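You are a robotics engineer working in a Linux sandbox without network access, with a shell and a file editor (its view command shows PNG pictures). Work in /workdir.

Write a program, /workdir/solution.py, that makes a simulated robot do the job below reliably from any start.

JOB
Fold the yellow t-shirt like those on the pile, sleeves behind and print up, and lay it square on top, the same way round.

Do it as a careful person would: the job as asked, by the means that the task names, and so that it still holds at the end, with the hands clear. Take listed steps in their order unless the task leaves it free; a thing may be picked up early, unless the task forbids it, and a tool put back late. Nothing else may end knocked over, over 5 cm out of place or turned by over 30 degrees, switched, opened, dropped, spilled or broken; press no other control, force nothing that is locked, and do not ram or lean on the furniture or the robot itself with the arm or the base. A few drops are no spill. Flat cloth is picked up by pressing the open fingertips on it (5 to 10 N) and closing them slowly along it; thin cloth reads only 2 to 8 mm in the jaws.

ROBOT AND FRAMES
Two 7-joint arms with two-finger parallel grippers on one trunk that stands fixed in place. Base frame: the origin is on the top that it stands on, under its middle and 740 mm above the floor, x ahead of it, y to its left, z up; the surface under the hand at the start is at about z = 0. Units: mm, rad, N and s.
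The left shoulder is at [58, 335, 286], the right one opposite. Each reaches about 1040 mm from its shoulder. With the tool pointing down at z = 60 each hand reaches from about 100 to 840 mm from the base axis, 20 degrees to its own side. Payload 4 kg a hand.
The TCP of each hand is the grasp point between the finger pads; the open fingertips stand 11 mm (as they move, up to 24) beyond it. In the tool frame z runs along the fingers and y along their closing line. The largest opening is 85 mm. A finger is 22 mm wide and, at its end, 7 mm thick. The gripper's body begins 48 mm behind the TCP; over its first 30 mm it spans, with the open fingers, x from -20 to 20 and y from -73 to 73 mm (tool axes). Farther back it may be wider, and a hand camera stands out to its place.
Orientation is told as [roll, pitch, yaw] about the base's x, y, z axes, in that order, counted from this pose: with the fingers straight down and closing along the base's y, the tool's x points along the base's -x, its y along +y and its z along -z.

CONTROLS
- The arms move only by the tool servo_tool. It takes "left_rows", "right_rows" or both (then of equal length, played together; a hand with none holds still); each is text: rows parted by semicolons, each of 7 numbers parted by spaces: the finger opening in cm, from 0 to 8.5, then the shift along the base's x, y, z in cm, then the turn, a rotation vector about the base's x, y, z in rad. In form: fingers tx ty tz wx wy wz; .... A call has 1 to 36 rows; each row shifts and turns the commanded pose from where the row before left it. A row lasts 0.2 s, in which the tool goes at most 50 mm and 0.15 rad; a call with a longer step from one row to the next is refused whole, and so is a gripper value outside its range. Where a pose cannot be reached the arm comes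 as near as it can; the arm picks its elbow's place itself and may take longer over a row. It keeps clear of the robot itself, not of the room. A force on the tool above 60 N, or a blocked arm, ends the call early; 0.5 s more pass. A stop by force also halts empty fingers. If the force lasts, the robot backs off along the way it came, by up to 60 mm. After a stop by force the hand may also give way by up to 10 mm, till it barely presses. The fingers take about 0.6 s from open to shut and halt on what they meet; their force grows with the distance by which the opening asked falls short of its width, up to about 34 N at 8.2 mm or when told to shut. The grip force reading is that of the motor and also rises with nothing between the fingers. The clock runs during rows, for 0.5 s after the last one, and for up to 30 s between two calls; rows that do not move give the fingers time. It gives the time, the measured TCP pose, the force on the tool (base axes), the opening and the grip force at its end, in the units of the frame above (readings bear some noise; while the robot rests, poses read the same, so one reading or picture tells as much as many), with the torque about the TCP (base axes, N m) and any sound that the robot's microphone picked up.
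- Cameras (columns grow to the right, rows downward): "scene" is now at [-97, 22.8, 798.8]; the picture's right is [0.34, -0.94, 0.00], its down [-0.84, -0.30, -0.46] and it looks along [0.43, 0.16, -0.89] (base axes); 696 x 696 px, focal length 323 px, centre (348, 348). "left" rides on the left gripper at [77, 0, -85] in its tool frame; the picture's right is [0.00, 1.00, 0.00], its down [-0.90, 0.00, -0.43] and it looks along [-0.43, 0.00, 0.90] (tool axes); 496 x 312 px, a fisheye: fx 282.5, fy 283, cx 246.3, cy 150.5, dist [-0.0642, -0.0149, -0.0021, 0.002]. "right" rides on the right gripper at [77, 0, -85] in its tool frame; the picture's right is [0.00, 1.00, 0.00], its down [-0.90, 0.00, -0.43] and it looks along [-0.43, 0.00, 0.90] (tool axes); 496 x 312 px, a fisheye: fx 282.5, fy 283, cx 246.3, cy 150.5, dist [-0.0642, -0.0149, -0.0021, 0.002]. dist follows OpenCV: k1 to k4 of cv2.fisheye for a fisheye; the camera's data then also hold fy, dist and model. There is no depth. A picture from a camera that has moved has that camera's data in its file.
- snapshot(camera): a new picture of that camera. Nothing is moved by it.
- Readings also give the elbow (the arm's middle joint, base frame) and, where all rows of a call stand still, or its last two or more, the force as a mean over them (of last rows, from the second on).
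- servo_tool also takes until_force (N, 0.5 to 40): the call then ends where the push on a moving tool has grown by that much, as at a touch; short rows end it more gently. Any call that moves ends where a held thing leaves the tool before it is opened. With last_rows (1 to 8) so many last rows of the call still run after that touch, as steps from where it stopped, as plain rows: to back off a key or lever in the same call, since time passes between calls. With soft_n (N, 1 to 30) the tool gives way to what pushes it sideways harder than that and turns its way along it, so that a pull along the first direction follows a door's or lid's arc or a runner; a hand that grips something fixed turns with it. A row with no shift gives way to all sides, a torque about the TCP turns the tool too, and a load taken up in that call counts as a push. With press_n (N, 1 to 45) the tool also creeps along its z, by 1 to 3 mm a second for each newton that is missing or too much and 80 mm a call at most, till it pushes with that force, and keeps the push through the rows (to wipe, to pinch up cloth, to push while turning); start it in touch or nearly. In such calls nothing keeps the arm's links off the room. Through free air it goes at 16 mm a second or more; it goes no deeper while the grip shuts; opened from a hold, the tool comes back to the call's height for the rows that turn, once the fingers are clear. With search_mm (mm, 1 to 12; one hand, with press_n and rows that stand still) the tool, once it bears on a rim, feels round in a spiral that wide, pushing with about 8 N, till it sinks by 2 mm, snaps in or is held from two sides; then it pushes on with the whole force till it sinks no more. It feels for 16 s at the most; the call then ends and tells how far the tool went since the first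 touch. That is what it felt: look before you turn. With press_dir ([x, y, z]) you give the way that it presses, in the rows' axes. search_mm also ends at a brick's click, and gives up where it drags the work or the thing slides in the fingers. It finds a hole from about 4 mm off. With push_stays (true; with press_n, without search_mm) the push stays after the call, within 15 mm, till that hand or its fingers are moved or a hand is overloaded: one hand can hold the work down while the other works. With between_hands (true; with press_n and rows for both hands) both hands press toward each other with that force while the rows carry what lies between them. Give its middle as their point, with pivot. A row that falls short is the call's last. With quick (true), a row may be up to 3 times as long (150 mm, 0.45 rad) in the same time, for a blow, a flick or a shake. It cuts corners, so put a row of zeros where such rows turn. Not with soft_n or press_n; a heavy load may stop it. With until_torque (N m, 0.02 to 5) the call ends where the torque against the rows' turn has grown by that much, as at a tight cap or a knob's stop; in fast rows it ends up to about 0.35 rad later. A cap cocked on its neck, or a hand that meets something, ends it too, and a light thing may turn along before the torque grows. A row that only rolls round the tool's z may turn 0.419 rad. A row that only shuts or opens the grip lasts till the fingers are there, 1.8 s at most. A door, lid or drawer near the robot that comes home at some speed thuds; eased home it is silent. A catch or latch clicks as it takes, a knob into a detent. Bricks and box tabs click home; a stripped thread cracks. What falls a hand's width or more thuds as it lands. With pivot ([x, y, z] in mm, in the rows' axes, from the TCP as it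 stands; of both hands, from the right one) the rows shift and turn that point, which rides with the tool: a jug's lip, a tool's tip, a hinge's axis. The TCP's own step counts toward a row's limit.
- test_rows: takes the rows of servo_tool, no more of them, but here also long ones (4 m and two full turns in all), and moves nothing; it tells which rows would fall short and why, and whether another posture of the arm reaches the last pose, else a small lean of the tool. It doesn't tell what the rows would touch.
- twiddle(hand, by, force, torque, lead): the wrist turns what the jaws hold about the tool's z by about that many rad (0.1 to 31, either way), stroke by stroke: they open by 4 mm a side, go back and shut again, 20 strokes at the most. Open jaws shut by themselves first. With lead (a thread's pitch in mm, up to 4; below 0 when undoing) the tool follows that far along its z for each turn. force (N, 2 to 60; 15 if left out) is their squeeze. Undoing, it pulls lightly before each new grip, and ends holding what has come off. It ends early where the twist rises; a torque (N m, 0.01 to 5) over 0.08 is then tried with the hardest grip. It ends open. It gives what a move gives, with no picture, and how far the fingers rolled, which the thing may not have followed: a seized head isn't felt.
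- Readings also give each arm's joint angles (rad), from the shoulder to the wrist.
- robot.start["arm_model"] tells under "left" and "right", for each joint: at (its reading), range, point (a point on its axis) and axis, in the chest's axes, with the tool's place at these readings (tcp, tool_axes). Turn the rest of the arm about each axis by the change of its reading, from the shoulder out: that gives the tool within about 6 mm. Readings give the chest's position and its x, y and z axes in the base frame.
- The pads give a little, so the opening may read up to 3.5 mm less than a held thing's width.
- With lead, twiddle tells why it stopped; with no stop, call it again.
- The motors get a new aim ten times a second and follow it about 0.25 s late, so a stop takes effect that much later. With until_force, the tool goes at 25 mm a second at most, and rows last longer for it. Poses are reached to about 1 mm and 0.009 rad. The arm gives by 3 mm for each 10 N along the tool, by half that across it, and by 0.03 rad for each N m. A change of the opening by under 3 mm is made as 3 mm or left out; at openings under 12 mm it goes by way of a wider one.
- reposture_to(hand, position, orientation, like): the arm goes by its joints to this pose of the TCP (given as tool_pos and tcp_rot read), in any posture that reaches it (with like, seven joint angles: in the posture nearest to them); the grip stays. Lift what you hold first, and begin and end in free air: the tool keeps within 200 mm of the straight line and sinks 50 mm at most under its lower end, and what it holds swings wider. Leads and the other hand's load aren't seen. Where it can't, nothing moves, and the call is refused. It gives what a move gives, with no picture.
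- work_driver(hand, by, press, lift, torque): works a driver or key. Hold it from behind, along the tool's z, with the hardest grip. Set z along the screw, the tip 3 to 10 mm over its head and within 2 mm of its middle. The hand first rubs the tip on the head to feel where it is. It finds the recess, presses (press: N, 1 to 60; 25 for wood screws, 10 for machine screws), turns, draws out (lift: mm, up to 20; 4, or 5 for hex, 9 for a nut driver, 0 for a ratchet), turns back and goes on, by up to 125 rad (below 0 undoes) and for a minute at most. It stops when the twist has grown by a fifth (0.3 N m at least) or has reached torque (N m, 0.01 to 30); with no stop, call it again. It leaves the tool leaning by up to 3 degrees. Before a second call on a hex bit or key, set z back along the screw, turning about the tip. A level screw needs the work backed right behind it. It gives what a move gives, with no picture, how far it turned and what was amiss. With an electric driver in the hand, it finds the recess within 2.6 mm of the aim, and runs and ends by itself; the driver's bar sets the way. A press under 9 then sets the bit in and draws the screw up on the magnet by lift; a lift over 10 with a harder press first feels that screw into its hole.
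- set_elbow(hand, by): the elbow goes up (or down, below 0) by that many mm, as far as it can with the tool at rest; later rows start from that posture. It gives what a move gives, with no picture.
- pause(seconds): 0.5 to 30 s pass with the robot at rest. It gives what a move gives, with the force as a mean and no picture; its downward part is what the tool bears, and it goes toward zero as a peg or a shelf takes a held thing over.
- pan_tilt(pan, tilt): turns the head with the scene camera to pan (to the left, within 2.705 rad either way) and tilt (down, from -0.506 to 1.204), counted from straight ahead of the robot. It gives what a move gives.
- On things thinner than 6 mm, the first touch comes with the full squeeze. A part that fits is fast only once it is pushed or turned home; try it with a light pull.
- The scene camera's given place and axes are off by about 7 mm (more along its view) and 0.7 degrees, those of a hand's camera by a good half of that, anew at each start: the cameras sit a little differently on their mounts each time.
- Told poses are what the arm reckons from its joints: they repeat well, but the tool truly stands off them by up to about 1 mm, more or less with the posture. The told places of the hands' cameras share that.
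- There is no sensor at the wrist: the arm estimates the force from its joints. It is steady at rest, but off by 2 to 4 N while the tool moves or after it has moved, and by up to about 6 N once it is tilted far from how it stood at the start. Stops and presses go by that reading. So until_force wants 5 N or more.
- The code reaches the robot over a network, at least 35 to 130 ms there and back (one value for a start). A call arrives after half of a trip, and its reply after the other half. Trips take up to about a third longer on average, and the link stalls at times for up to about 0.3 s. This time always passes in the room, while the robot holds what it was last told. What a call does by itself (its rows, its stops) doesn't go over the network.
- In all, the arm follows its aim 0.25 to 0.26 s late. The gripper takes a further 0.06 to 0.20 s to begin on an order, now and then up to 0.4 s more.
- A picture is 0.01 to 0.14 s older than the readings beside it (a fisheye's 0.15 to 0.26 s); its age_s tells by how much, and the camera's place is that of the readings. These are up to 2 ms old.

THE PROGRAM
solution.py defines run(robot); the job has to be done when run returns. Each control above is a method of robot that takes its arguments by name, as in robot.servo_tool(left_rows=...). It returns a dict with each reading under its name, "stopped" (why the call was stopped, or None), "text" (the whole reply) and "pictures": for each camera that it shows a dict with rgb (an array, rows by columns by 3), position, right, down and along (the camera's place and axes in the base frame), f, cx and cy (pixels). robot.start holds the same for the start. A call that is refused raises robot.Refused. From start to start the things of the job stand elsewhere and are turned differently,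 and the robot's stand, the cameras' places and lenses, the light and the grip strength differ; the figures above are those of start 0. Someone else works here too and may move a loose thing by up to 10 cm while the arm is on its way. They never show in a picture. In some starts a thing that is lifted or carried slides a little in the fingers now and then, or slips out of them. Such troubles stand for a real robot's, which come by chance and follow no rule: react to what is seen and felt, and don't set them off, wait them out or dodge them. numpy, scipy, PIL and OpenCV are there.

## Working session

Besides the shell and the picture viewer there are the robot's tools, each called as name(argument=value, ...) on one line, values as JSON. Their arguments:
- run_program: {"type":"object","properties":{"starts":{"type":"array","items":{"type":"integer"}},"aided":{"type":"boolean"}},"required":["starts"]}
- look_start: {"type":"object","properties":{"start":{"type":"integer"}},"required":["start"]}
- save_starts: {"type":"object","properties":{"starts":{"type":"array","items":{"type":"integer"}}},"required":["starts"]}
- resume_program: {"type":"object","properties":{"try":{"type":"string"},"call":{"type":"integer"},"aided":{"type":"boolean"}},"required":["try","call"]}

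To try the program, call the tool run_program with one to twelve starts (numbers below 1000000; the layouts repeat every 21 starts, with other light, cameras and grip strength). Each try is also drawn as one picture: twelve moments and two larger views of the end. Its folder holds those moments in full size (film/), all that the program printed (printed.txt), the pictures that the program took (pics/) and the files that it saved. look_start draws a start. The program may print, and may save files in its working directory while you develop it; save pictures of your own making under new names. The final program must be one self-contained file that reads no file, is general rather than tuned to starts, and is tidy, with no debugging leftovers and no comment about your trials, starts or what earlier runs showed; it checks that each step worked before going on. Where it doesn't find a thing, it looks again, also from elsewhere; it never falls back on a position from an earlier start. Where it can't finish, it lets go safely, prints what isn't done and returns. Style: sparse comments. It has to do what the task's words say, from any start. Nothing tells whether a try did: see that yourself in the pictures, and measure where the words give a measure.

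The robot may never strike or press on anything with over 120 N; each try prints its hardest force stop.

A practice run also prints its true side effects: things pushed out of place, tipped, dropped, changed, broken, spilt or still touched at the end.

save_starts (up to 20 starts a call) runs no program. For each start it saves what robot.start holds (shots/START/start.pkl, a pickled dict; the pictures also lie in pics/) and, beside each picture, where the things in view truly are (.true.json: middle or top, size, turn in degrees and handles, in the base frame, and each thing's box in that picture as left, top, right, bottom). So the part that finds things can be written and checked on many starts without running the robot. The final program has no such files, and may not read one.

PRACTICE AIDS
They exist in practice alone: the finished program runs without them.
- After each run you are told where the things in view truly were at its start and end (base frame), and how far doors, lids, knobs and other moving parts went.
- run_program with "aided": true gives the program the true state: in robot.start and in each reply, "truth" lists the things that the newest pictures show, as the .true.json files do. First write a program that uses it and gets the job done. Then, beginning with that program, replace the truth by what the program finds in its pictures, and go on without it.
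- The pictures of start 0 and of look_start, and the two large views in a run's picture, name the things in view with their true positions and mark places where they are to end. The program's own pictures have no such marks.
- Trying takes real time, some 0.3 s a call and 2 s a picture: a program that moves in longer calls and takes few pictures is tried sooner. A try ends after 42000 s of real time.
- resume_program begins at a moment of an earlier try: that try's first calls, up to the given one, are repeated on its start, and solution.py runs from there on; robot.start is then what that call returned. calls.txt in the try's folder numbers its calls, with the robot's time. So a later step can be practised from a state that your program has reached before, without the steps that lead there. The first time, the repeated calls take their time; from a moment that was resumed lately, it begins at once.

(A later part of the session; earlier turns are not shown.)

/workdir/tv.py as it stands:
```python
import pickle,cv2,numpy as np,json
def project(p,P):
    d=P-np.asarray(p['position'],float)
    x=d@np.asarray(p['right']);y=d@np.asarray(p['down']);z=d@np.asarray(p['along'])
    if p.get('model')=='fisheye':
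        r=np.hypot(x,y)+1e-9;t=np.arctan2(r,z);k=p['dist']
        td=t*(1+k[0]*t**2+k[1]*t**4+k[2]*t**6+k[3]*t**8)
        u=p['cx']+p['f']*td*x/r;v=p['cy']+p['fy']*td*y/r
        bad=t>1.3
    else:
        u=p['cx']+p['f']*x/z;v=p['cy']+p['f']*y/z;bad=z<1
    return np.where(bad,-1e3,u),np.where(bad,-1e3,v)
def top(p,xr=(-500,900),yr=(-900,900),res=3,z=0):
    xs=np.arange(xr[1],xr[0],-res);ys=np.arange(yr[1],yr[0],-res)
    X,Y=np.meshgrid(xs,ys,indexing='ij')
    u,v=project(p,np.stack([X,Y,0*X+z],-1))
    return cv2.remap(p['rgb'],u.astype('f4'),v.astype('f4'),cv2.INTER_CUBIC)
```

View /workdir/v/a.png

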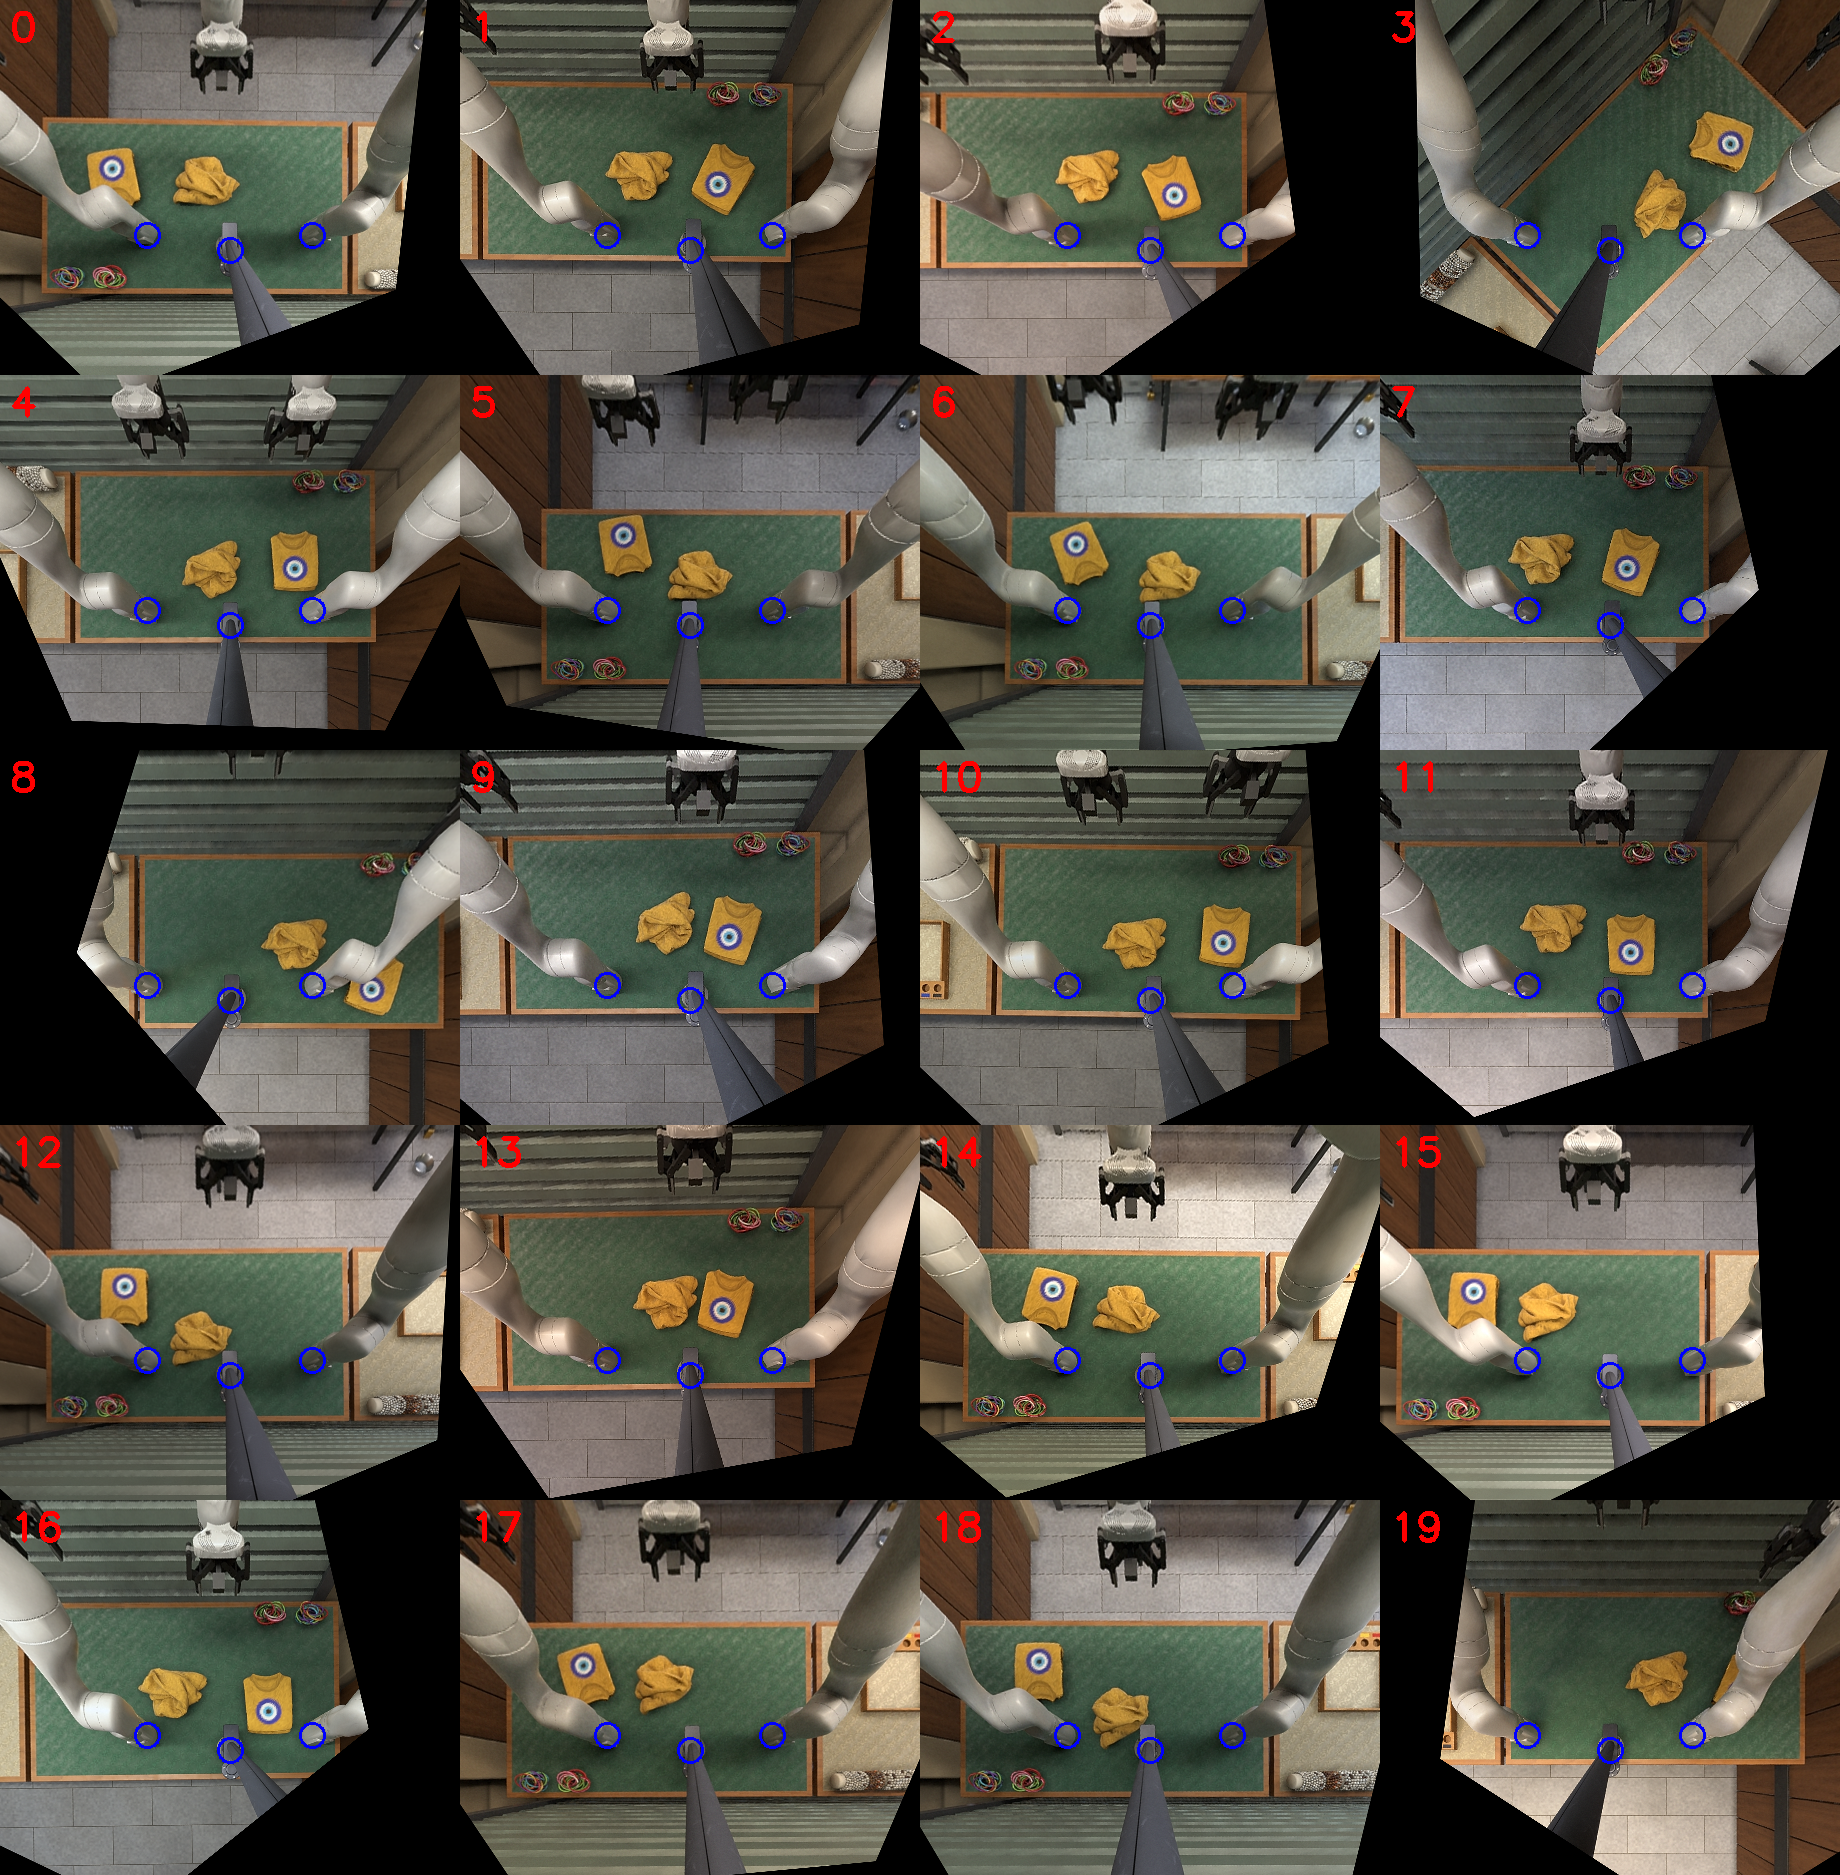

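```bash
cd /workdir; mkdir -p dev; cat > dev/lib0.py <<'E'
import numpy as np, cv2, pickle, time
from scipy.spatial.transform import Rotation as Rot
HANDS=('left','right')
def rpy(r=0,p=0,y=0): return Rot.from_euler('xyz',[r,p,y])
class Bot:
    def __init__(s,robot):
        s.r=robot; s.last=robot.start; s.n=0
        s.grip={h:(85. if s.last[h+'_width']>80 else (0. if s.last[h+'_width']<12 else s.last[h+'_width'])) for h in HANDS}
    def pos(s,h): return np.array(s.last[h+'_tool_pos'],float)
    def rot(s,h): return Rot.from_euler('xyz',s.last[h+'_tcp_rot'])
    def rep(s,tag=''):
        L=s.last
        print(f"[{s.n}] {tag} t={L['time']} stop={L['stopped']}",*[f"{h[0]}: {L[h+'_tool_pos']} {L[h+'_tcp_rot']} w{L[h+'_width']} F{L[h+'_wrist_force']} g{L[h+'_gripper_force']}" for h in HANDS],sep='\n    ' if 0 else ' | ')
    def call(s,name,tag='',**k):
        o=getattr(s.r,name)(**k); s.n+=1
        if 'left_tool_pos' in o: s.last=o
        if name!='snapshot': s.rep(tag or name)
        return o
    def go(s,step=45.,turn=.14,tag='',hold=0,**k):
        ways={h:k.pop(h) for h in HANDS if h in k}
        for h in ways:
            if isinstance(ways[h],tuple): ways[h]=[ways[h]]
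        cur={h:(s.pos(h),s.rot(h),s.grip[h]) for h in ways}
        rows={h:[] for h in ways}
        for i in range(len(next(iter(ways.values())))):
            n=1;d={}
            for h in ways:
                w=tuple(ways[h][i])+(None,)*3
                p=cur[h][0] if w[0] is None else np.array(w[0],float)
                R=cur[h][1] if w[1] is None else w[1]
                g=cur[h][2] if w[2] is None else w[2]
                d[h]=(p-cur[h][0],(R*cur[h][1].inv()).as_rotvec(),cur[h][2],g); cur[h]=(p,R,g)
                n=max(n,int(np.ceil(np.linalg.norm(d[h][0])/step)),int(np.ceil(np.linalg.norm(d[h][1])/turn)))
            for h in ways:
                for j in range(n): rows[h].append([d[h][3]/10,*(d[h][0]/n/10),*(d[h][1]/n)])
        for h in ways:
            s.grip[h]=cur[h][2]; rows[h]+=[[cur[h][2]/10,0,0,0,0,0,0]]*hold
        return s.play(rows,tag,**k)
    def play(s,rows,tag='',**k):
        N=len(next(iter(rows.values())))
        for a in range(0,N,36):
            o=s.call('servo_tool',tag,**{h+'_rows':'; '.join(' '.join(f'{v:.4f}' for v in r) for r in rows[h][a:a+36]) for h in rows},**k)
            if o['stopped']: break
        for h in rows: s.grip[h]=rows[h][-1][0]*10
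        return o
    def snap(s,c,name=None):
        o=s.call('snapshot',camera=c); p=o['pictures'][c]
        if name: pickle.dump((p,o.get('truth')),open(name+'.pkl','wb'))
        return p
    def truth(s,o=None):
        t=(o or s.last).get('truth')
        if isinstance(t,dict): t=t.get('things',t)
        return t
E
cat > dev/e1.py <<'E'
def run(robot):
    b=Bot(robot); print(robot.start.get('truth')); print([a for a in dir(robot) if a[0]!='_'])
    t0=time.time()
    o=b.go(left=((300,63,220),rpy(0,.44,0)),right=((330,-252,220),rpy(0,.44,0)))
    print(o['text'],list(o.keys()),list(o['pictures'].keys()),time.time()-t0)
    b.snap('left','a');b.snap('right','b')
    print(time.time()-t0)
    o=b.go(left=((229,63,120),rpy()),right=((400,-300,350),rpy()))
    o=b.go(left=((229,63,10),rpy()),until_force=6)
    print(o['text'],time.time()-t0)
    o=b.go(left=(None,None,0),hold=3)
    print(o['text'],time.time()-t0)
    o=b.go(left=((300,100,550),None))
    print(o['text'],time.time()-t0)
    o=b.call('snapshot',camera='scene');print(o['text'],o.get('truth'),time.time()-t0)
E
cat dev/lib0.py dev/e1.py > solution.py
```

```text
(no output)
```

run_program(starts=[4], aided=true)

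```text
start 4: the program ran to its end; ended at 14 s after 8 calls; force stops 0; side effects: eye tee is still touched; picture: runs/002_start4/film.png
truly, at the start (base frame, mm): yellow souvenir t-shirt middle [229.0, 63.0, 26.0], its own corners (two of the hem, then the upper outer ends) [[248.0, 59.0, 1.0], [206.0, 111.0, 1.0], [180.0, 144.0, 5.0], [305.0, -1.0, 1.0]], the middle of its top edge [213.0, 177.0, 1.0], 24% lying open; folded yellow t-shirt middle [258.0, -252.0, 31.0], turned -88.0 degrees; cord bracelet bundle middle [570.0, -310.0, 17.0], turned -84.0 degrees; folded yellow t-shirt middle [257.0, -260.0, 10.0], turned -91.0 degrees; cord bracelet bundle middle [570.0, -470.0, 17.0], turned -98.0 degrees
truly, at the end (base frame, mm): yellow souvenir t-shirt middle [299.0, 95.0, 501.0], its own corners (two of the hem, then the upper outer ends) [[321.0, 96.0, 501.0], [280.0, 95.0, 445.0], [250.0, 126.0, 456.0], [355.0, 74.0, 453.0]], the middle of its top edge [285.0, 157.0, 425.0], 15% lying open; folded yellow t-shirt middle [258.0, -252.0, 31.0], turned -88.0 degrees; folded yellow t-shirt middle [257.0, -260.0, 10.0], turned -91.0 degrees; cord bracelet bundle middle [570.0, -310.0, 17.0], turned -84.0 degrees; cord bracelet bundle middle [570.0, -470.0, 17.0], turned -98.0 degrees
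cp_rot: [-0.005, -0.002, -0.002]
right_wrist_force: [-0.2, 0.9, 1.5]
right_mean force: [-0.24, 0.87, 1.45]
right_torque: [-0.22, 0.08, -0.26]
right_width: 85.3
right_gripper_force: 0.1
right_joint angles: [-0.532, 0.113, -0.693, 1.63, 0.079, 1.424, 2.971]
right_elbow: [94.0, -358.0, 704.1]
left joints allow a turn about the tool's z of: [2.269, -6.283]
chest position: [-0.1, -0.0, 285.9]
chest axes: [[1.0, 0.0, 0.0002], [0.0, 1.0, 0.0001], [-0.0002, -0.0001, 1.0]]
head pan, tilt: [-0.031, 1.115] 91.33447289466858
[7] servo_tool t=13.7 stop=None | l: [299.1, 100.3, 539.5] [-0.007, -0.002, -0.002] w17.6 F[-1.1, -1.3, -1.3] g24.4 | r: [400.1, -300.6, 350.0] [-0.005, -0.002, -0.002] w85.3 F[-0.2, 0.9, 1.5] g0.0
time: 13.7
left_tool_pos: [299.1, 100.3, 539.5]
left_tcp_rot: [-0.007, -0.002, -0.002]
left_wrist_force: [-1.1, -1.3, -1.3]
left_torque: [0.55, -0.23, 0.1]
left_width: 17.6
left_gripper_force: 24.4
left_joint angles: [0.314, 0.157, -0.597, 0.953, 0.098, 2.049, 2.285]
left_elbow: [121.0, 316.9, 702.0]
right_tool_pos: [400.1, -300.6, 350.0]
right_tcp_rot: [-0.005, -0.002, -0.002]
right_wrist_force: [-0.2, 0.9, 1.5]
right_torque: [-0.21, 0.08, -0.26]
right_width: 85.3
right_gripper_force: 0.0
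right_joint angles: [-0.531, 0.113, -0.693, 1.63, 0.079, 1.424, 2.971]
right_elbow: [94.0, -358.0, 704.1]
left joints allow a turn about the tool's z of: [0.698, -5.411]
chest position: [0.0, -0.0, 285.9]
chest axes: [[1.0, 0.0, 0.0], [0.0, 1.0, 0.0], [0.0, 0.0, 1.0]]
head pan, tilt: [-0.031, 1.115] 137.73759174346924
taken [{'name': 'yellow souvenir t-shirt', 'centre': [299.0, 95.0, 501.0], 'corners': [[392.0, 110.0, 518.0], [193.0, 131.0, 479.0], [201.0, 73.0, 499.0], [368.0, 27.0, 474.0]], 'top_z': 559.0, 'own_corners': [[321.0, 96.0, 501.0], [280.0, 95.0, 446.0], [250.0, 126.0, 456.0], [356.0, 75.0, 454.0]], 'lies_open': 0.16, 'neck': [285.0, 157.0, 425.0]}, {'name': 'folded yellow t-shirt', 'centre': [258.0, -252.0, 31.0], 'size': [189.0, 229.0, 21.0], 'yaw': -88.0, 'tilt': 0, 'foot_top_z': [21.0, 42.0]}, {'name': 'folded yellow t-shirt', 'centre': [257.0, -260.0, 10.0], 'size': [189.0, 229.0, 21.0], 'yaw': -91.0, 'tilt': 0, 'foot_top_z': [-2.0, 22.0]}, {'name': 'cord bracelet bundle', 'centre': [570.0, -310.0, 17.0], 'size': [120.0, 88.0, 34.0], 'yaw': -84.0, 'tilt': 0, 'foot_top_z': [0.0, 34.0]}, {'name': 'cord bracelet bundle', 'centre': [570.0, -470.0, 17.0], 'size': [120.0, 88.0, 34.0], 'yaw': -98.0, 'tilt': 0, 'foot_top_z': [0.0, 34.0]}] 139.80416202545166
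```

```bash
cd /workdir; ls -R runs/002_start4 | head -70; cat runs/002_start4/calls.txt | cut -c1-200; grep -v '^left_\|^right_\|^chest' runs/002_start4/printed.txt | cut -c1-400
```

```text
runs/002_start4:
a.pkl
b.pkl
calls.txt
film
film.png
pics
printed.txt
solution.py

runs/002_start4/film:
00_0s.png
01_0s.png
02_8s.png
03_8s.png
04_8s.png
05_14s.png
06_14s.png
07_14s.png
08_14s.png
09_14s.png
10_14s.png
11_14s.png

runs/002_start4/pics:
000_left.json
000_left.png
000_right.json
000_right.png
000_scene.json
000_scene.png
002_left.json
002_left.png
003_right.json
003_right.png
010_scene.json
010_scene.png
1 1.4 s servo_tool
2 1.4 s snapshot
3 1.5 s snapshot
4 2.9 s servo_tool
5 7.6 s servo_tool
6 10.8 s servo_tool
7 13.7 s servo_tool
8 13.8 s snapshot
[{'name': 'yellow souvenir t-shirt', 'centre': [229.0, 63.0, 26.0], 'corners': [[340.0, -14.0, 7.0], [248.0, 176.0, 8.0], [114.0, 83.0, 5.0], [178.0, -24.0, 31.0]], 'top_z': 73.0, 'own_corners': [[248.0, 59.0, 1.0], [206.0, 111.0, 1.0], [180.0, 144.0, 5.0], [305.0, -1.0, 1.0]], 'lies_open': 0.24, 'neck': [213.0, 177.0, 1.0]}, {'name': 'folded yellow t-shirt', 'centre': [258.0, -252.0, 31.0], 'size
['Refused', 'start']
[1] servo_tool t=1.4 stop=None | l: [299.3, 63.2, 220.0] [0.005, 0.438, 0.0] w85.3 F[-0.7, -0.8, -1.7] g0.1 | r: [329.9, -252.2, 220.3] [0.005, 0.441, 0.004] w85.3 F[-0.1, 1.1, 1.6] g0.1
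time: 1.4
left joints allow a turn about the tool's z of: [1.92, -6.283]
right joints allow a turn about the tool's z of: [6.283, -1.571]
head pan, tilt: [-0.031, 1.115] ['stopped', 'text', 'time', 'left_tool_pos', 'left_tcp_rot', 'left_wrist_force', 'left_torque', 'left_width', 'left_gripper_force', 'left_joint angles', 'left_elbow', 'right_tool_pos', 'right_tcp_rot', 'right_wrist_force', 'right_torque', 'right_width', 'right_gripper_force', 'right_joint angles', 'right_elbow', "left joints allow a turn about the tool's z of", "rig
2.577327013015747
[4] servo_tool t=2.9 stop=None | l: [229.5, 63.3, 119.7] [0.0, 0.007, 0.002] w85.3 F[-1.6, -1.3, -1.1] g0.1 | r: [399.9, -300.5, 350.4] [-0.005, 0.0, -0.003] w85.3 F[0.3, 0.8, 0.8] g0.0
[5] servo_tool t=7.6 stop=stopped in row 3 (left hand): the force on the tool changed by as much as was asked; the commanded pose now lies on the row's line, as far along as the tool got | l: [228.6, 63.1, 27.2] [-0.004, -0.003, 0.002] w85.7 F[-0.8, -0.5, 3.4] g1.0 | r: [400.1, -300.6, 349.9] [-0.005, -0.002, -0.002] w85.3 F[-0.3, 0.9, 1.4] g0.0
time: 7.6
left joints allow a turn about the tool's z of: [2.269, -6.283]
head pan, tilt: [-0.031, 1.115]
stopped in row 3 (left hand): the force on the tool changed by as much as was asked; the commanded pose now lies on the row's line, as far along as the tool got 33.633285999298096
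[6] servo_tool t=10.8 stop=None | l: [230.5, 63.0, 36.0] [0.0, -0.007, -0.002] w20.8 F[0.0, 2.9, 28.8] g25.5 | r: [400.1, -300.6, 350.0] [-0.005, -0.002, -0.002] w85.3 F[-0.2, 0.9, 1.5] g0.1
time: 10.8
left joints allow a turn about the tool's z of: [2.269, -6.283]
head pan, tilt: [-0.031, 1.115] 91.33447289466858
[7] servo_tool t=13.7 stop=None | l: [299.1, 100.3, 539.5] [-0.007, -0.002, -0.002] w17.6 F[-1.1, -1.3, -1.3] g24.4 | r: [400.1, -300.6, 350.0] [-0.005, -0.002, -0.002] w85.3 F[-0.2, 0.9, 1.5] g0.0
time: 13.7
left joints allow a turn about the tool's z of: [0.698, -5.411]
head pan, tilt: [-0.031, 1.115] 137.73759174346924
taken [{'name': 'yellow souvenir t-shirt', 'centre': [299.0, 95.0, 501.0], 'corners': [[392.0, 110.0, 518.0], [193.0, 131.0, 479.0], [201.0, 73.0, 499.0], [368.0, 27.0, 474.0]], 'top_z': 559.0, 'own_corners': [[321.0, 96.0, 501.0], [280.0, 95.0, 446.0], [250.0, 126.0, 456.0], [356.0, 75.0, 454.0]], 'lies_open': 0.16, 'neck': [285.0, 157.0, 425.0]}, {'name': 'folded yellow t-shirt', 'centre': [258.
```

View /workdir/runs/002_start4/film.png

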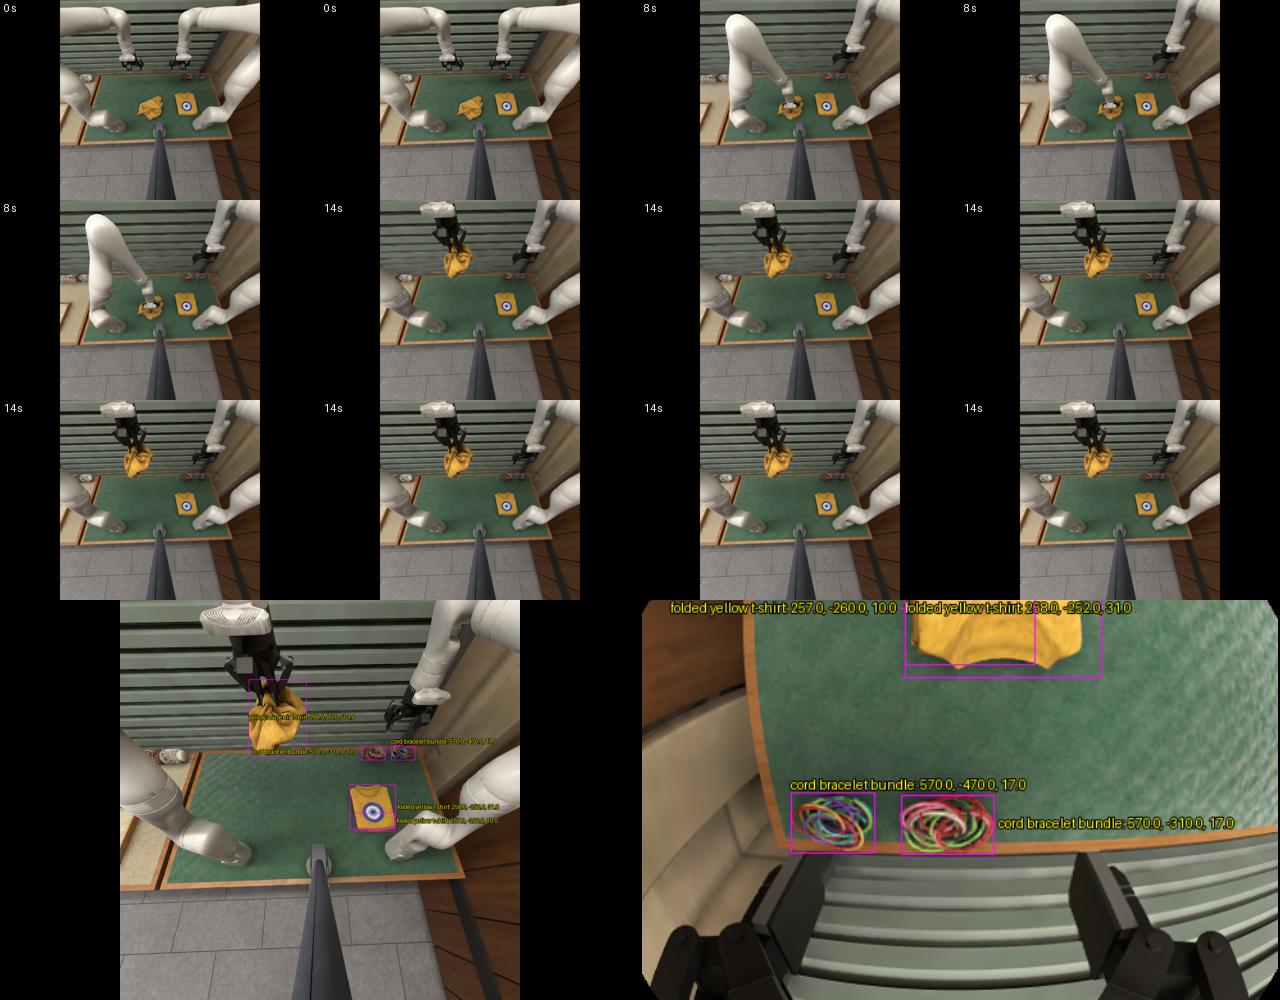

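```bash
cd /workdir; python3 -c "
from tv import *
a,t=pickle.load(open('runs/002_start4/a.pkl','rb'));b,t=pickle.load(open('runs/002_start4/b.pkl','rb'))
A=top(a,(80,380),(-90,210),.4,25);B=top(b,(110,410),(-402,-102),.4,40)
cv2.imwrite('v/a.png',np.hstack([A,B])[:,:,::-1])
"
```

```text
(no output)
```

View /workdir/v/a.png

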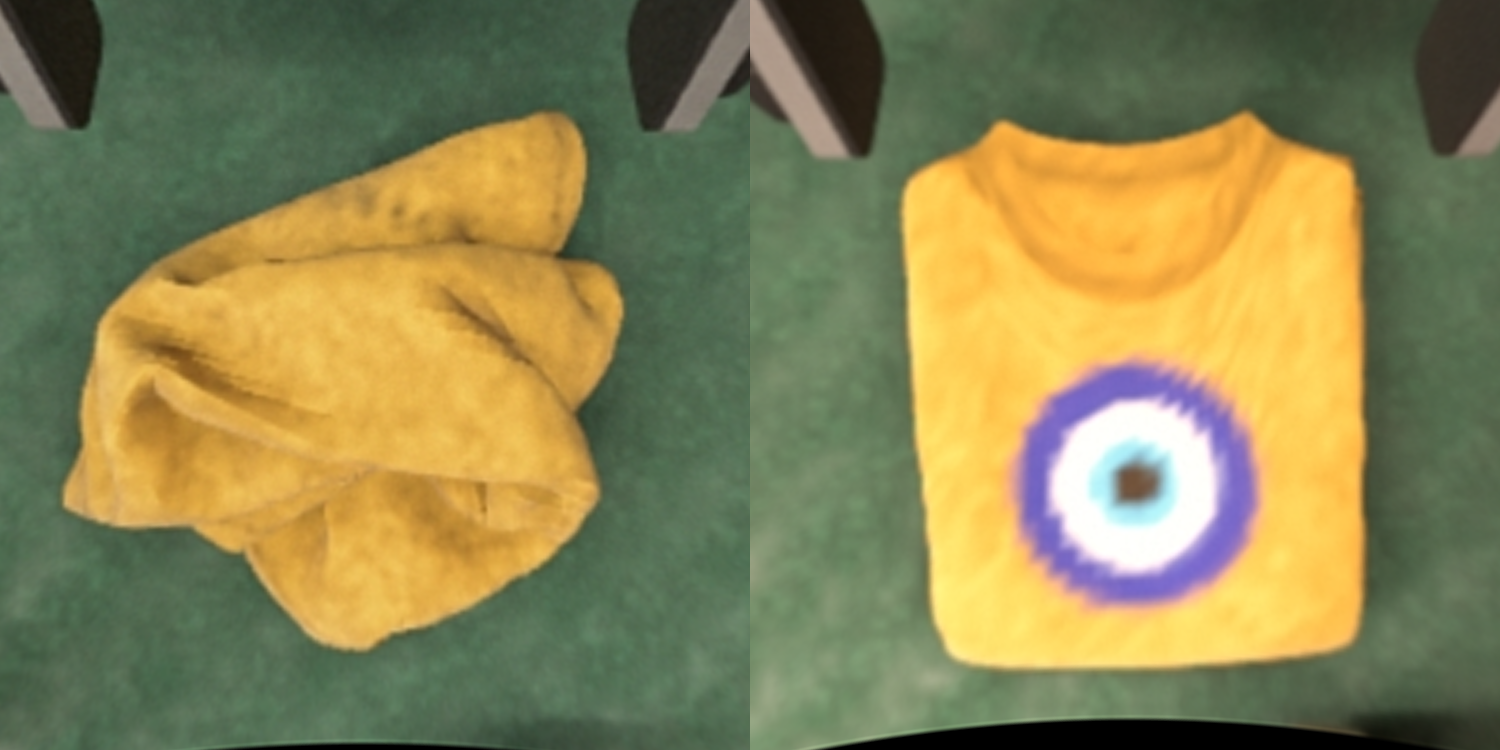

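```bash
cd /workdir; cat >> dev/lib0.py <<'E'
    def shirt(s,o=None):
        for t in s.truth(o) or []:
            if 'souvenir' in t['name']: return t
    def shot(s,c='scene'):
        o=s.call('snapshot',camera=c); t=s.shirt(o)
        if t: print('   truth',t['centre'],t['own_corners'],t['neck'],t['lies_open'],t['top_z'])
        return o
    def pinch(s,h,xy,yaw,opening=45,z=34,press=7,n=4):
        s.go(**{h:[((*xy,110),rpy(0,0,yaw),opening),((*xy,z),)]},tag='down')
        rows=[[opening/10,0,0,0,0,0,0]]*3+[[opening/10*(1-(i+1)/n),0,0,0,0,0,0] for i in range(n)]
        return s.play({h:rows},'pinch',press_n=press)
import os,re
def variant():
    print(os.getcwd(),os.listdir('.'))
    m=re.search(r'start(\d+)',os.getcwd())
    return int(m.group(1))//21 if m else None
E
cat > dev/e2.py <<'E'
def run(robot):
    b=Bot(robot); v=variant(); t0=time.time(); print('T0',t0)
    if v is None: v=int(robot.start['pictures']['scene']['f']*10)
    v%=4; print('variant',v)
    xy,yaw,z=[((322,-5),1.2,34),((195,165),-.8,36),((135,70),0,38),((185,-15),1.5,50)][v]
    b.go(right=((380,-330,350),rpy()),left=((*xy,150),rpy(0,0,yaw),45))
    b.pinch('left',xy,yaw,z=z); print(time.time()-t0)
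    b.go(left=[((*xy,200),),((350,50,660),)],tag='lift'); print(time.time()-t0)
    b.shot()
    rows=[[0,0,0,d,0,0,0] for d in (-12,12,-12,12,0)]
    b.play({'left':rows},'shake',quick=True); print(time.time()-t0)
    b.shot()
    b.go(left=[((380,-20,560),),((380,0,430),),((380,420,60),),((380,500,40),)],tag='lay'); print(time.time()-t0)
    b.go(left=[(None,None,50),((380,520,300),)],tag='off'); print(time.time()-t0)
    b.shot()
    print('T1',time.time())
E
cat dev/lib0.py dev/e2.py > solution.py
```

```text
(no output)
```

run_program(starts=[4,25,46,67], aided=true)

```text
start 4: the program ran to its end; ended at 20 s after 10 calls; force stops 0; side effects: none; picture: runs/003_start4/film.png
truly, at the start (base frame, mm): yellow souvenir t-shirt middle [229.0, 63.0, 26.0], its own corners (two of the hem, then the upper outer ends) [[248.0, 59.0, 1.0], [206.0, 111.0, 1.0], [180.0, 144.0, 5.0], [305.0, -1.0, 1.0]], the middle of its top edge [213.0, 177.0, 1.0], 24% lying open; folded yellow t-shirt middle [258.0, -252.0, 31.0], turned -88.0 degrees; cord bracelet bundle middle [570.0, -310.0, 17.0], turned -84.0 degrees; folded yellow t-shirt middle [257.0, -260.0, 10.0], turned -91.0 degrees; cord bracelet bundle middle [570.0, -470.0, 17.0], turned -98.0 degrees
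truly, at the end (base frame, mm): yellow souvenir t-shirt middle [356.0, 59.0, 29.0], its own corners (two of the hem, then the upper outer ends) [[392.0, -38.0, 2.0], [289.0, 31.0, 2.0], [322.0, 60.0, 1.0], [431.0, 92.0, 8.0]], the middle of its top edge [351.0, 150.0, 2.0], 20% lying open; folded yellow t-shirt middle [258.0, -252.0, 31.0], turned -88.0 degrees; folded yellow t-shirt middle [257.0, -260.0, 10.0], turned -91.0 degrees; cord bracelet bundle middle [570.0, -310.0, 17.0], turned -84.0 degrees; cord bracelet bundle middle [570.0, -470.0, 17.0], turned -98.0 degrees
/workdir/runs/003_start4 ['.link', 'solution.py', 'printed.txt', 'pics']
T0 1798935789.0448112
variant 0
[1] servo_tool t=2.7 stop=None | l: [321.8, -5.1, 149.8] [0.005, -0.002, 1.201] w45.1 F[0.4, -1.4, -1.0] g0.1 | r: [379.9, -330.1, 350.4] [-0.004, -0.002, 0.0] w85.3 F[0.9, 0.4, 1.6] g0.1
[2] down t=3.9 stop=None | l: [322.0, -4.9, 33.8] [-0.005, 0.004, 1.199] w45.1 F[-0.4, -1.9, -1.8] g0.1 | r: [379.9, -329.8, 350.1] [-0.004, -0.002, 0.0] w85.3 F[0.9, 0.7, 1.7] g0.1
[3] pinch t=7.2 stop=None | l: [321.3, -5.4, 28.5] [-0.009, 0.004, 1.197] w4.8 F[-2.2, 1.0, 6.9] g28.3 | r: [379.9, -329.7, 350.2] [-0.004, -0.002, 0.0] w85.3 F[0.9, 0.6, 1.7] g0.1
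45.915937662124634
[4] lift t=11.0 stop=None | l: [341.8, 34.5, 523.7] [-0.007, 0.004, 1.197] w4.8 F[-0.1, -1.8, -1.5] g27.7 | r: [379.9, -329.7, 350.1] [-0.004, 0.0, 0.0] w85.3 F[0.9, 0.7, 1.7] g0.1
89.67996501922607
   truth [343.0, 45.0, 280.0] [[372.0, -34.0, 230.0], [316.0, 30.0, 66.0], [325.0, 65.0, 71.0], [342.0, 33.0, 496.0]] [365.0, 97.0, 291.0] 0.12 518.0
[6] shake t=14.2 stop=None | l: [341.4, 35.0, 523.7] [-0.007, 0.004, 1.197] w4.8 F[-0.8, -0.1, -1.8] g27.6 | r: [379.9, -329.7, 350.1] [-0.004, -0.002, 0.0] w85.3 F[0.9, 0.5, 1.7] g0.1
130.15792298316956
   truth [336.0, 47.0, 279.0] [[365.0, -31.0, 228.0], [296.0, 37.0, 67.0], [312.0, 63.0, 77.0], [342.0, 33.0, 496.0]] [359.0, 99.0, 290.0] 0.12 518.0
[8] lay t=15.3 stop=None | l: [343.2, 32.7, 524.9] [-0.007, 0.004, 1.197] w4.8 F[0.0, -0.4, -1.1] g27.8 | r: [379.9, -329.7, 350.1] [-0.004, 0.0, 0.0] w85.3 F[0.9, 0.5, 1.8] g0.0
141.93862867355347
[9] off t=19.6 stop=None | l: [381.5, 518.9, 301.2] [-0.009, 0.005, 1.197] w50.4 F[0.1, -1.0, -0.9] g0.0 | r: [379.9, -329.8, 350.1] [-0.004, 0.0, 0.0] w85.3 F[0.8, 0.5, 1.8] g0.0
162.49951219558716
   truth [356.0, 59.0, 29.0] [[392.0, -38.0, 2.0], [289.0, 31.0, 2.0], [322.0, 60.0, 1.0], [431.0, 92.0, 8.0]] [351.0, 150.0, 2.0] 0.2 94.0
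T1 1798935952.6389544

start 25: the program ran to its end; ended at 31 s after 10 calls; force stops 0; side effects: none; picture: runs/003_start25/film.png
truly, at the start (base frame, mm): yellow souvenir t-shirt middle [229.0, 63.0, 26.0], its own corners (two of the hem, then the upper outer ends) [[248.0, 59.0, 1.0], [206.0, 111.0, 1.0], [180.0, 144.0, 5.0], [305.0, -1.0, 1.0]], the middle of its top edge [213.0, 177.0, 1.0], 24% lying open; folded yellow t-shirt middle [258.0, -252.0, 31.0], turned -88.0 degrees; cord bracelet bundle middle [570.0, -310.0, 17.0], turned -84.0 degrees; folded yellow t-shirt middle [257.0, -260.0, 10.0], turned -91.0 degrees
truly, at the end (base frame, mm): yellow souvenir t-shirt middle [337.0, 74.0, 25.0], its own corners (two of the hem, then the upper outer ends) [[335.0, 17.0, 2.0], [309.0, 66.0, 2.0], [260.0, 61.0, 9.0], [424.0, 95.0, 1.0]], the middle of its top edge [313.0, 134.0, 14.0], 23% lying open; folded yellow t-shirt middle [258.0, -252.0, 31.0], turned -88.0 degrees; folded yellow t-shirt middle [257.0, -260.0, 10.0], turned -91.0 degrees; cord bracelet bundle middle [570.0, -310.0, 17.0], turned -84.0 degrees; cord bracelet bundle middle [570.0, -470.0, 17.0], turned -98.0 degrees
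/workdir/runs/003_start25 ['.link', 'solution.py', 'printed.txt', 'pics']
T0 1798935789.1075687
variant 1
[1] servo_tool t=2.8 stop=None | l: [194.1, 166.3, 149.6] [0.001, -0.005, -0.797] w45.1 F[1.2, 0.9, 1.0] g0.1 | r: [380.5, -330.4, 350.3] [0.002, -0.002, -0.002] w85.2 F[2.2, 0.3, 0.4] g0.0
[2] down t=5.1 stop=None | l: [195.7, 163.6, 70.3] [0.002, 0.005, -0.806] w45.1 F[-0.6, 0.7, -0.6] g0.0 | r: [380.4, -330.2, 349.9] [0.0, -0.002, -0.002] w85.2 F[1.7, 0.3, 0.4] g0.0
[3] pinch t=16.9 stop=None | l: [197.0, 162.7, 61.8] [0.0, 0.01, -0.799] w2.9 F[0.2, -0.2, -0.5] g3.1 | r: [380.4, -330.2, 349.9] [0.0, -0.002, -0.002] w85.2 F[1.9, 0.3, 0.1] g0.0
100.59810447692871
[4] lift t=20.9 stop=None | l: [305.0, 83.4, 529.5] [-0.002, 0.009, -0.801] w2.9 F[1.2, 0.0, -1.3] g3.1 | r: [380.4, -330.2, 349.9] [0.0, -0.002, -0.002] w85.2 F[2.2, -1.4, 0.0] g0.1
136.8375701904297
   truth [320.0, 68.0, 316.0] [[324.0, 19.0, 117.0], [310.0, 81.0, 135.0], [262.0, 72.0, 302.0], [393.0, 99.0, 260.0]] [292.0, 102.0, 462.0] 0.14 513.0
[6] shake t=24.2 stop=None | l: [304.9, 83.6, 530.0] [-0.002, 0.005, -0.801] w2.9 F[1.6, -1.8, -0.7] g3.0 | r: [380.4, -330.3, 349.9] [0.0, -0.002, -0.002] w85.2 F[2.6, -1.4, 0.0] g0.1
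159.65649366378784
   truth [320.0, 70.0, 313.0] [[322.0, 33.0, 112.0], [306.0, 81.0, 132.0], [261.0, 62.0, 303.0], [389.0, 100.0, 258.0]] [289.0, 100.0, 465.0] 0.13 513.0
[8] lay t=26.5 stop=None | l: [314.6, 70.2, 534.3] [-0.002, -0.007, -0.801] w2.9 F[0.5, 1.3, -1.9] g2.6 | r: [380.4, -330.2, 349.9] [0.0, -0.002, -0.002] w85.2 F[2.5, -1.3, 0.1] g0.2
175.1605100631714
[9] off t=31.0 stop=None | l: [370.7, 454.3, 333.2] [-0.003, -0.009, -0.799] w49.9 F[0.2, -0.8, 1.6] g0.0 | r: [380.5, -330.1, 349.9] [0.0, -0.002, -0.002] w85.2 F[2.4, -1.2, 0.2] g0.1
190.77085828781128
   truth [337.0, 74.0, 25.0] [[335.0, 17.0, 2.0], [309.0, 66.0, 2.0], [260.0, 61.0, 9.0], [424.0, 95.0, 1.0]] [313.0, 134.0, 14.0] 0.23 92.0
T1 1798935980.9019656

start 46: the program ran to its end; ended at 22 s after 10 calls; force stops 0; side effects: none; picture: runs/003_start46/film.png
truly, at the start (base frame, mm): yellow souvenir t-shirt middle [229.0, 63.0, 26.0], its own corners (two of the hem, then the upper outer ends) [[248.0, 59.0, 1.0], [206.0, 111.0, 1.0], [180.0, 144.0, 5.0], [305.0, -1.0, 1.0]], the middle of its top edge [213.0, 177.0, 1.0], 24% lying open; folded yellow t-shirt middle [258.0, -252.0, 31.0], turned -88.0 degrees; cord bracelet bundle middle [570.0, -310.0, 17.0], turned -84.0 degrees; folded yellow t-shirt middle [257.0, -260.0, 10.0], turned -91.0 degrees
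truly, at the end (base frame, mm): yellow souvenir t-shirt middle [338.0, 64.0, 25.0], its own corners (two of the hem, then the upper outer ends) [[317.0, 151.0, 2.0], [397.0, 142.0, 2.0], [428.0, 100.0, 1.0], [313.0, 80.0, 1.0]], the middle of its top edge [388.0, 20.0, 2.0], 21% lying open; folded yellow t-shirt middle [258.0, -252.0, 31.0], turned -88.0 degrees; folded yellow t-shirt middle [257.0, -260.0, 10.0], turned -91.0 degrees; cord bracelet bundle middle [570.0, -310.0, 17.0], turned -84.0 degrees; cord bracelet bundle middle [570.0, -470.0, 17.0], turned -98.0 degrees
/workdir/runs/003_start46 ['.link', 'solution.py', 'printed.txt', 'pics']
T0 1798935789.2754767
variant 2
[1] servo_tool t=2.6 stop=None | l: [134.4, 70.3, 149.9] [0.002, -0.002, 0.002] w45.2 F[1.0, -1.3, 0.5] g0.0 | r: [379.4, -330.1, 349.6] [0.0, 0.0, 0.0] w85.2 F[-0.7, 0.2, -0.7] g0.1
[2] down t=3.8 stop=None | l: [135.0, 70.4, 37.7] [0.002, 0.002, 0.002] w45.2 F[0.4, -0.8, 0.5] g0.0 | r: [379.5, -329.9, 349.5] [0.0, 0.002, 0.0] w85.2 F[-0.6, 0.3, -0.8] g0.1
[3] pinch t=8.2 stop=None | l: [135.8, 68.8, 28.7] [-0.007, 0.004, -0.005] w5.2 F[-0.3, -1.5, 6.1] g31.7 | r: [379.4, -329.9, 349.6] [0.0, 0.0, 0.0] w85.2 F[-0.6, 0.4, -0.7] g0.0
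51.323617696762085
[4] lift t=12.1 stop=None | l: [291.2, 56.4, 534.3] [-0.004, -0.002, -0.005] w5.2 F[0.8, -0.6, -0.9] g31.8 | r: [379.5, -330.0, 349.5] [0.0, 0.0, 0.0] w85.2 F[-0.6, 0.3, -0.7] g0.1
90.31172227859497
   truth [326.0, 57.0, 316.0] [[326.0, 123.0, 406.0], [315.0, 114.0, 456.0], [432.0, 89.0, 204.0], [297.0, 93.0, 138.0]] [362.0, 50.0, 153.0] 0.12 533.0
[6] shake t=15.2 stop=None | l: [291.0, 56.3, 533.7] [-0.004, -0.002, -0.005] w5.2 F[-0.9, 0.2, -1.3] g32.4 | r: [379.4, -330.0, 349.6] [0.0, 0.0, 0.0] w85.2 F[-0.5, 0.2, -0.9] g0.0
121.05124473571777
   truth [322.0, 56.0, 315.0] [[324.0, 121.0, 404.0], [313.0, 113.0, 454.0], [419.0, 98.0, 198.0], [296.0, 89.0, 137.0]] [356.0, 45.0, 151.0] 0.12 532.0
[8] lay t=17.3 stop=None | l: [305.9, 45.2, 538.1] [-0.019, -0.008, -0.005] w5.2 F[-0.9, 0.5, -0.9] g32.2 | r: [379.4, -330.0, 349.6] [0.0, 0.0, 0.0] w85.2 F[-0.4, 0.1, -1.0] g0.1
139.67431330680847
[9] off t=22.3 stop=None | l: [380.3, 520.9, 302.3] [-0.021, -0.01, 0.002] w49.6 F[-0.2, -0.6, -0.4] g0.1 | r: [379.4, -330.0, 349.6] [0.0, 0.0, 0.0] w85.2 F[-0.6, 0.0, -1.1] g0.1
158.2777554988861
   truth [338.0, 64.0, 25.0] [[317.0, 151.0, 2.0], [397.0, 142.0, 2.0], [428.0, 100.0, 1.0], [313.0, 80.0, 1.0]] [388.0, 20.0, 2.0] 0.21 91.0
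T1 1798935948.5053859

start 67: the program ran to its end; ended at 27 s after 10 calls; force stops 0; side effects: none; picture: runs/003_start67/film.png
truly, at the start (base frame, mm): yellow souvenir t-shirt middle [229.0, 63.0, 26.0], its own corners (two of the hem, then the upper outer ends) [[248.0, 59.0, 1.0], [206.0, 111.0, 1.0], [180.0, 144.0, 5.0], [305.0, -1.0, 1.0]], the middle of its top edge [213.0, 177.0, 1.0], 24% lying open; folded yellow t-shirt middle [258.0, -252.0, 31.0], turned -88.0 degrees; cord bracelet bundle middle [570.0, -310.0, 17.0], turned -84.0 degrees; folded yellow t-shirt middle [257.0, -260.0, 10.0], turned -91.0 degrees; cord bracelet bundle middle [570.0, -470.0, 17.0], turned -98.0 degrees
truly, at the end (base frame, mm): yellow souvenir t-shirt middle [311.0, 57.0, 19.0], its own corners (two of the hem, then the upper outer ends) [[250.0, -2.0, 2.0], [217.0, 64.0, 1.0], [302.0, 7.0, 1.0], [358.0, -7.0, 1.0]], the middle of its top edge [275.0, 185.0, 2.0], 26% lying open; folded yellow t-shirt middle [258.0, -252.0, 31.0], turned -88.0 degrees; folded yellow t-shirt middle [257.0, -260.0, 10.0], turned -91.0 degrees; cord bracelet bundle middle [570.0, -310.0, 17.0], turned -84.0 degrees; cord bracelet bundle middle [570.0, -470.0, 17.0], turned -98.0 degrees
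/workdir/runs/003_start67 ['.link', 'solution.py', 'printed.txt', 'pics']
T0 1798935790.963147
variant 3
[1] servo_tool t=3.0 stop=None | l: [184.2, -14.7, 149.9] [-0.004, 0.003, 1.501] w45.1 F[-0.9, 1.4, -1.3] g0.0 | r: [379.9, -329.7, 350.1] [0.0, -0.002, 0.0] w85.1 F[0.3, -0.2, 1.1] g0.1
[2] down t=4.2 stop=None | l: [185.1, -14.8, 49.8] [0.007, -0.005, 1.501] w45.1 F[-0.8, 1.5, -0.1] g0.1 | r: [379.9, -329.3, 349.9] [0.0, -0.002, 0.0] w85.1 F[0.1, 0.2, 1.3] g0.1
[3] pinch t=14.0 stop=None | l: [186.4, -15.8, 29.9] [0.004, 0.0, 1.501] w6.4 F[0.4, -0.5, 6.9] g12.4 | r: [379.9, -329.4, 349.9] [0.0, -0.002, 0.0] w85.1 F[0.1, 0.2, 1.3] g0.1
134.5093331336975
[4] lift t=18.6 stop=None | l: [303.3, 33.8, 529.6] [0.005, 0.0, 1.503] w4.8 F[-0.8, 1.5, -1.0] g23.4 | r: [379.9, -329.3, 349.9] [0.0, -0.002, 0.0] w85.1 F[0.1, 0.2, 1.2] g0.0
182.85165882110596
   truth [310.0, 59.0, 391.0] [[292.0, 51.0, 318.0], [243.0, 75.0, 352.0], [308.0, 42.0, 247.0], [365.0, 19.0, 267.0]] [307.0, 159.0, 319.0] 0.15 522.0
[6] shake t=21.8 stop=None | l: [303.2, 33.9, 529.1] [0.0, 0.002, 1.503] w4.8 F[-0.2, 1.3, -0.5] g23.8 | r: [379.9, -329.4, 349.9] [0.0, -0.002, 0.0] w85.1 F[0.1, 0.2, 1.3] g0.1
210.1772005558014
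   truth [312.0, 59.0, 389.0] [[294.0, 54.0, 316.0], [245.0, 76.0, 350.0], [310.0, 43.0, 245.0], [368.0, 19.0, 266.0]] [319.0, 157.0, 317.0] 0.15 522.0
[8] lay t=22.7 stop=None | l: [307.6, 30.8, 529.9] [0.0, 0.002, 1.503] w4.8 F[0.1, 0.7, -1.5] g23.3 | r: [379.9, -329.4, 349.8] [0.0, 0.0, 0.0] w85.1 F[0.2, 0.2, 1.3] g0.1
217.86907076835632
[9] off t=26.6 stop=None | l: [380.1, 520.6, 299.3] [-0.004, 0.007, 1.503] w49.6 F[-0.5, -0.6, -0.4] g0.1 | r: [379.9, -329.3, 349.9] [0.0, -0.002, 0.0] w85.1 F[0.1, 0.2, 1.3] g0.2
233.974764585495
   truth [311.0, 57.0, 19.0] [[250.0, -2.0, 2.0], [217.0, 64.0, 1.0], [302.0, 7.0, 1.0], [358.0, -7.0, 1.0]] [275.0, 185.0, 2.0] 0.26 75.0
T1 1798936025.7299905
```

```bash
cd /workdir; ls runs/003_start4/pics; cat runs/003_start4/calls.txt;  python3 -c "
import cv2,numpy as np,glob
ims=[]
for s in (4,25,46,67):
    f=sorted(glob.glob(f'runs/003_start{s}/pics/*scene.png'))
    im=cv2.imread(f[2]);H,W=im.shape[:2]
    ims.append(cv2.resize(im[30:430,200:430],None,fx=2,fy=2,interpolation=cv2.INTER_CUBIC))
cv2.imwrite('v/a.png',np.hstack(ims))
"
```

```text
000_left.json
000_left.png
000_right.json
000_right.png
000_scene.json
000_scene.png
006_scene.json
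006_scene.png
008_scene.json
008_scene.png
012_scene.json
012_scene.png
1 2.7 s servo_tool
2 3.9 s servo_tool
3 7.2 s servo_tool
4 11.0 s servo_tool
5 11.0 s snapshot
6 14.2 s servo_tool
7 14.3 s snapshot
8 15.3 s servo_tool
9 19.6 s servo_tool
10 19.6 s snapshot
```

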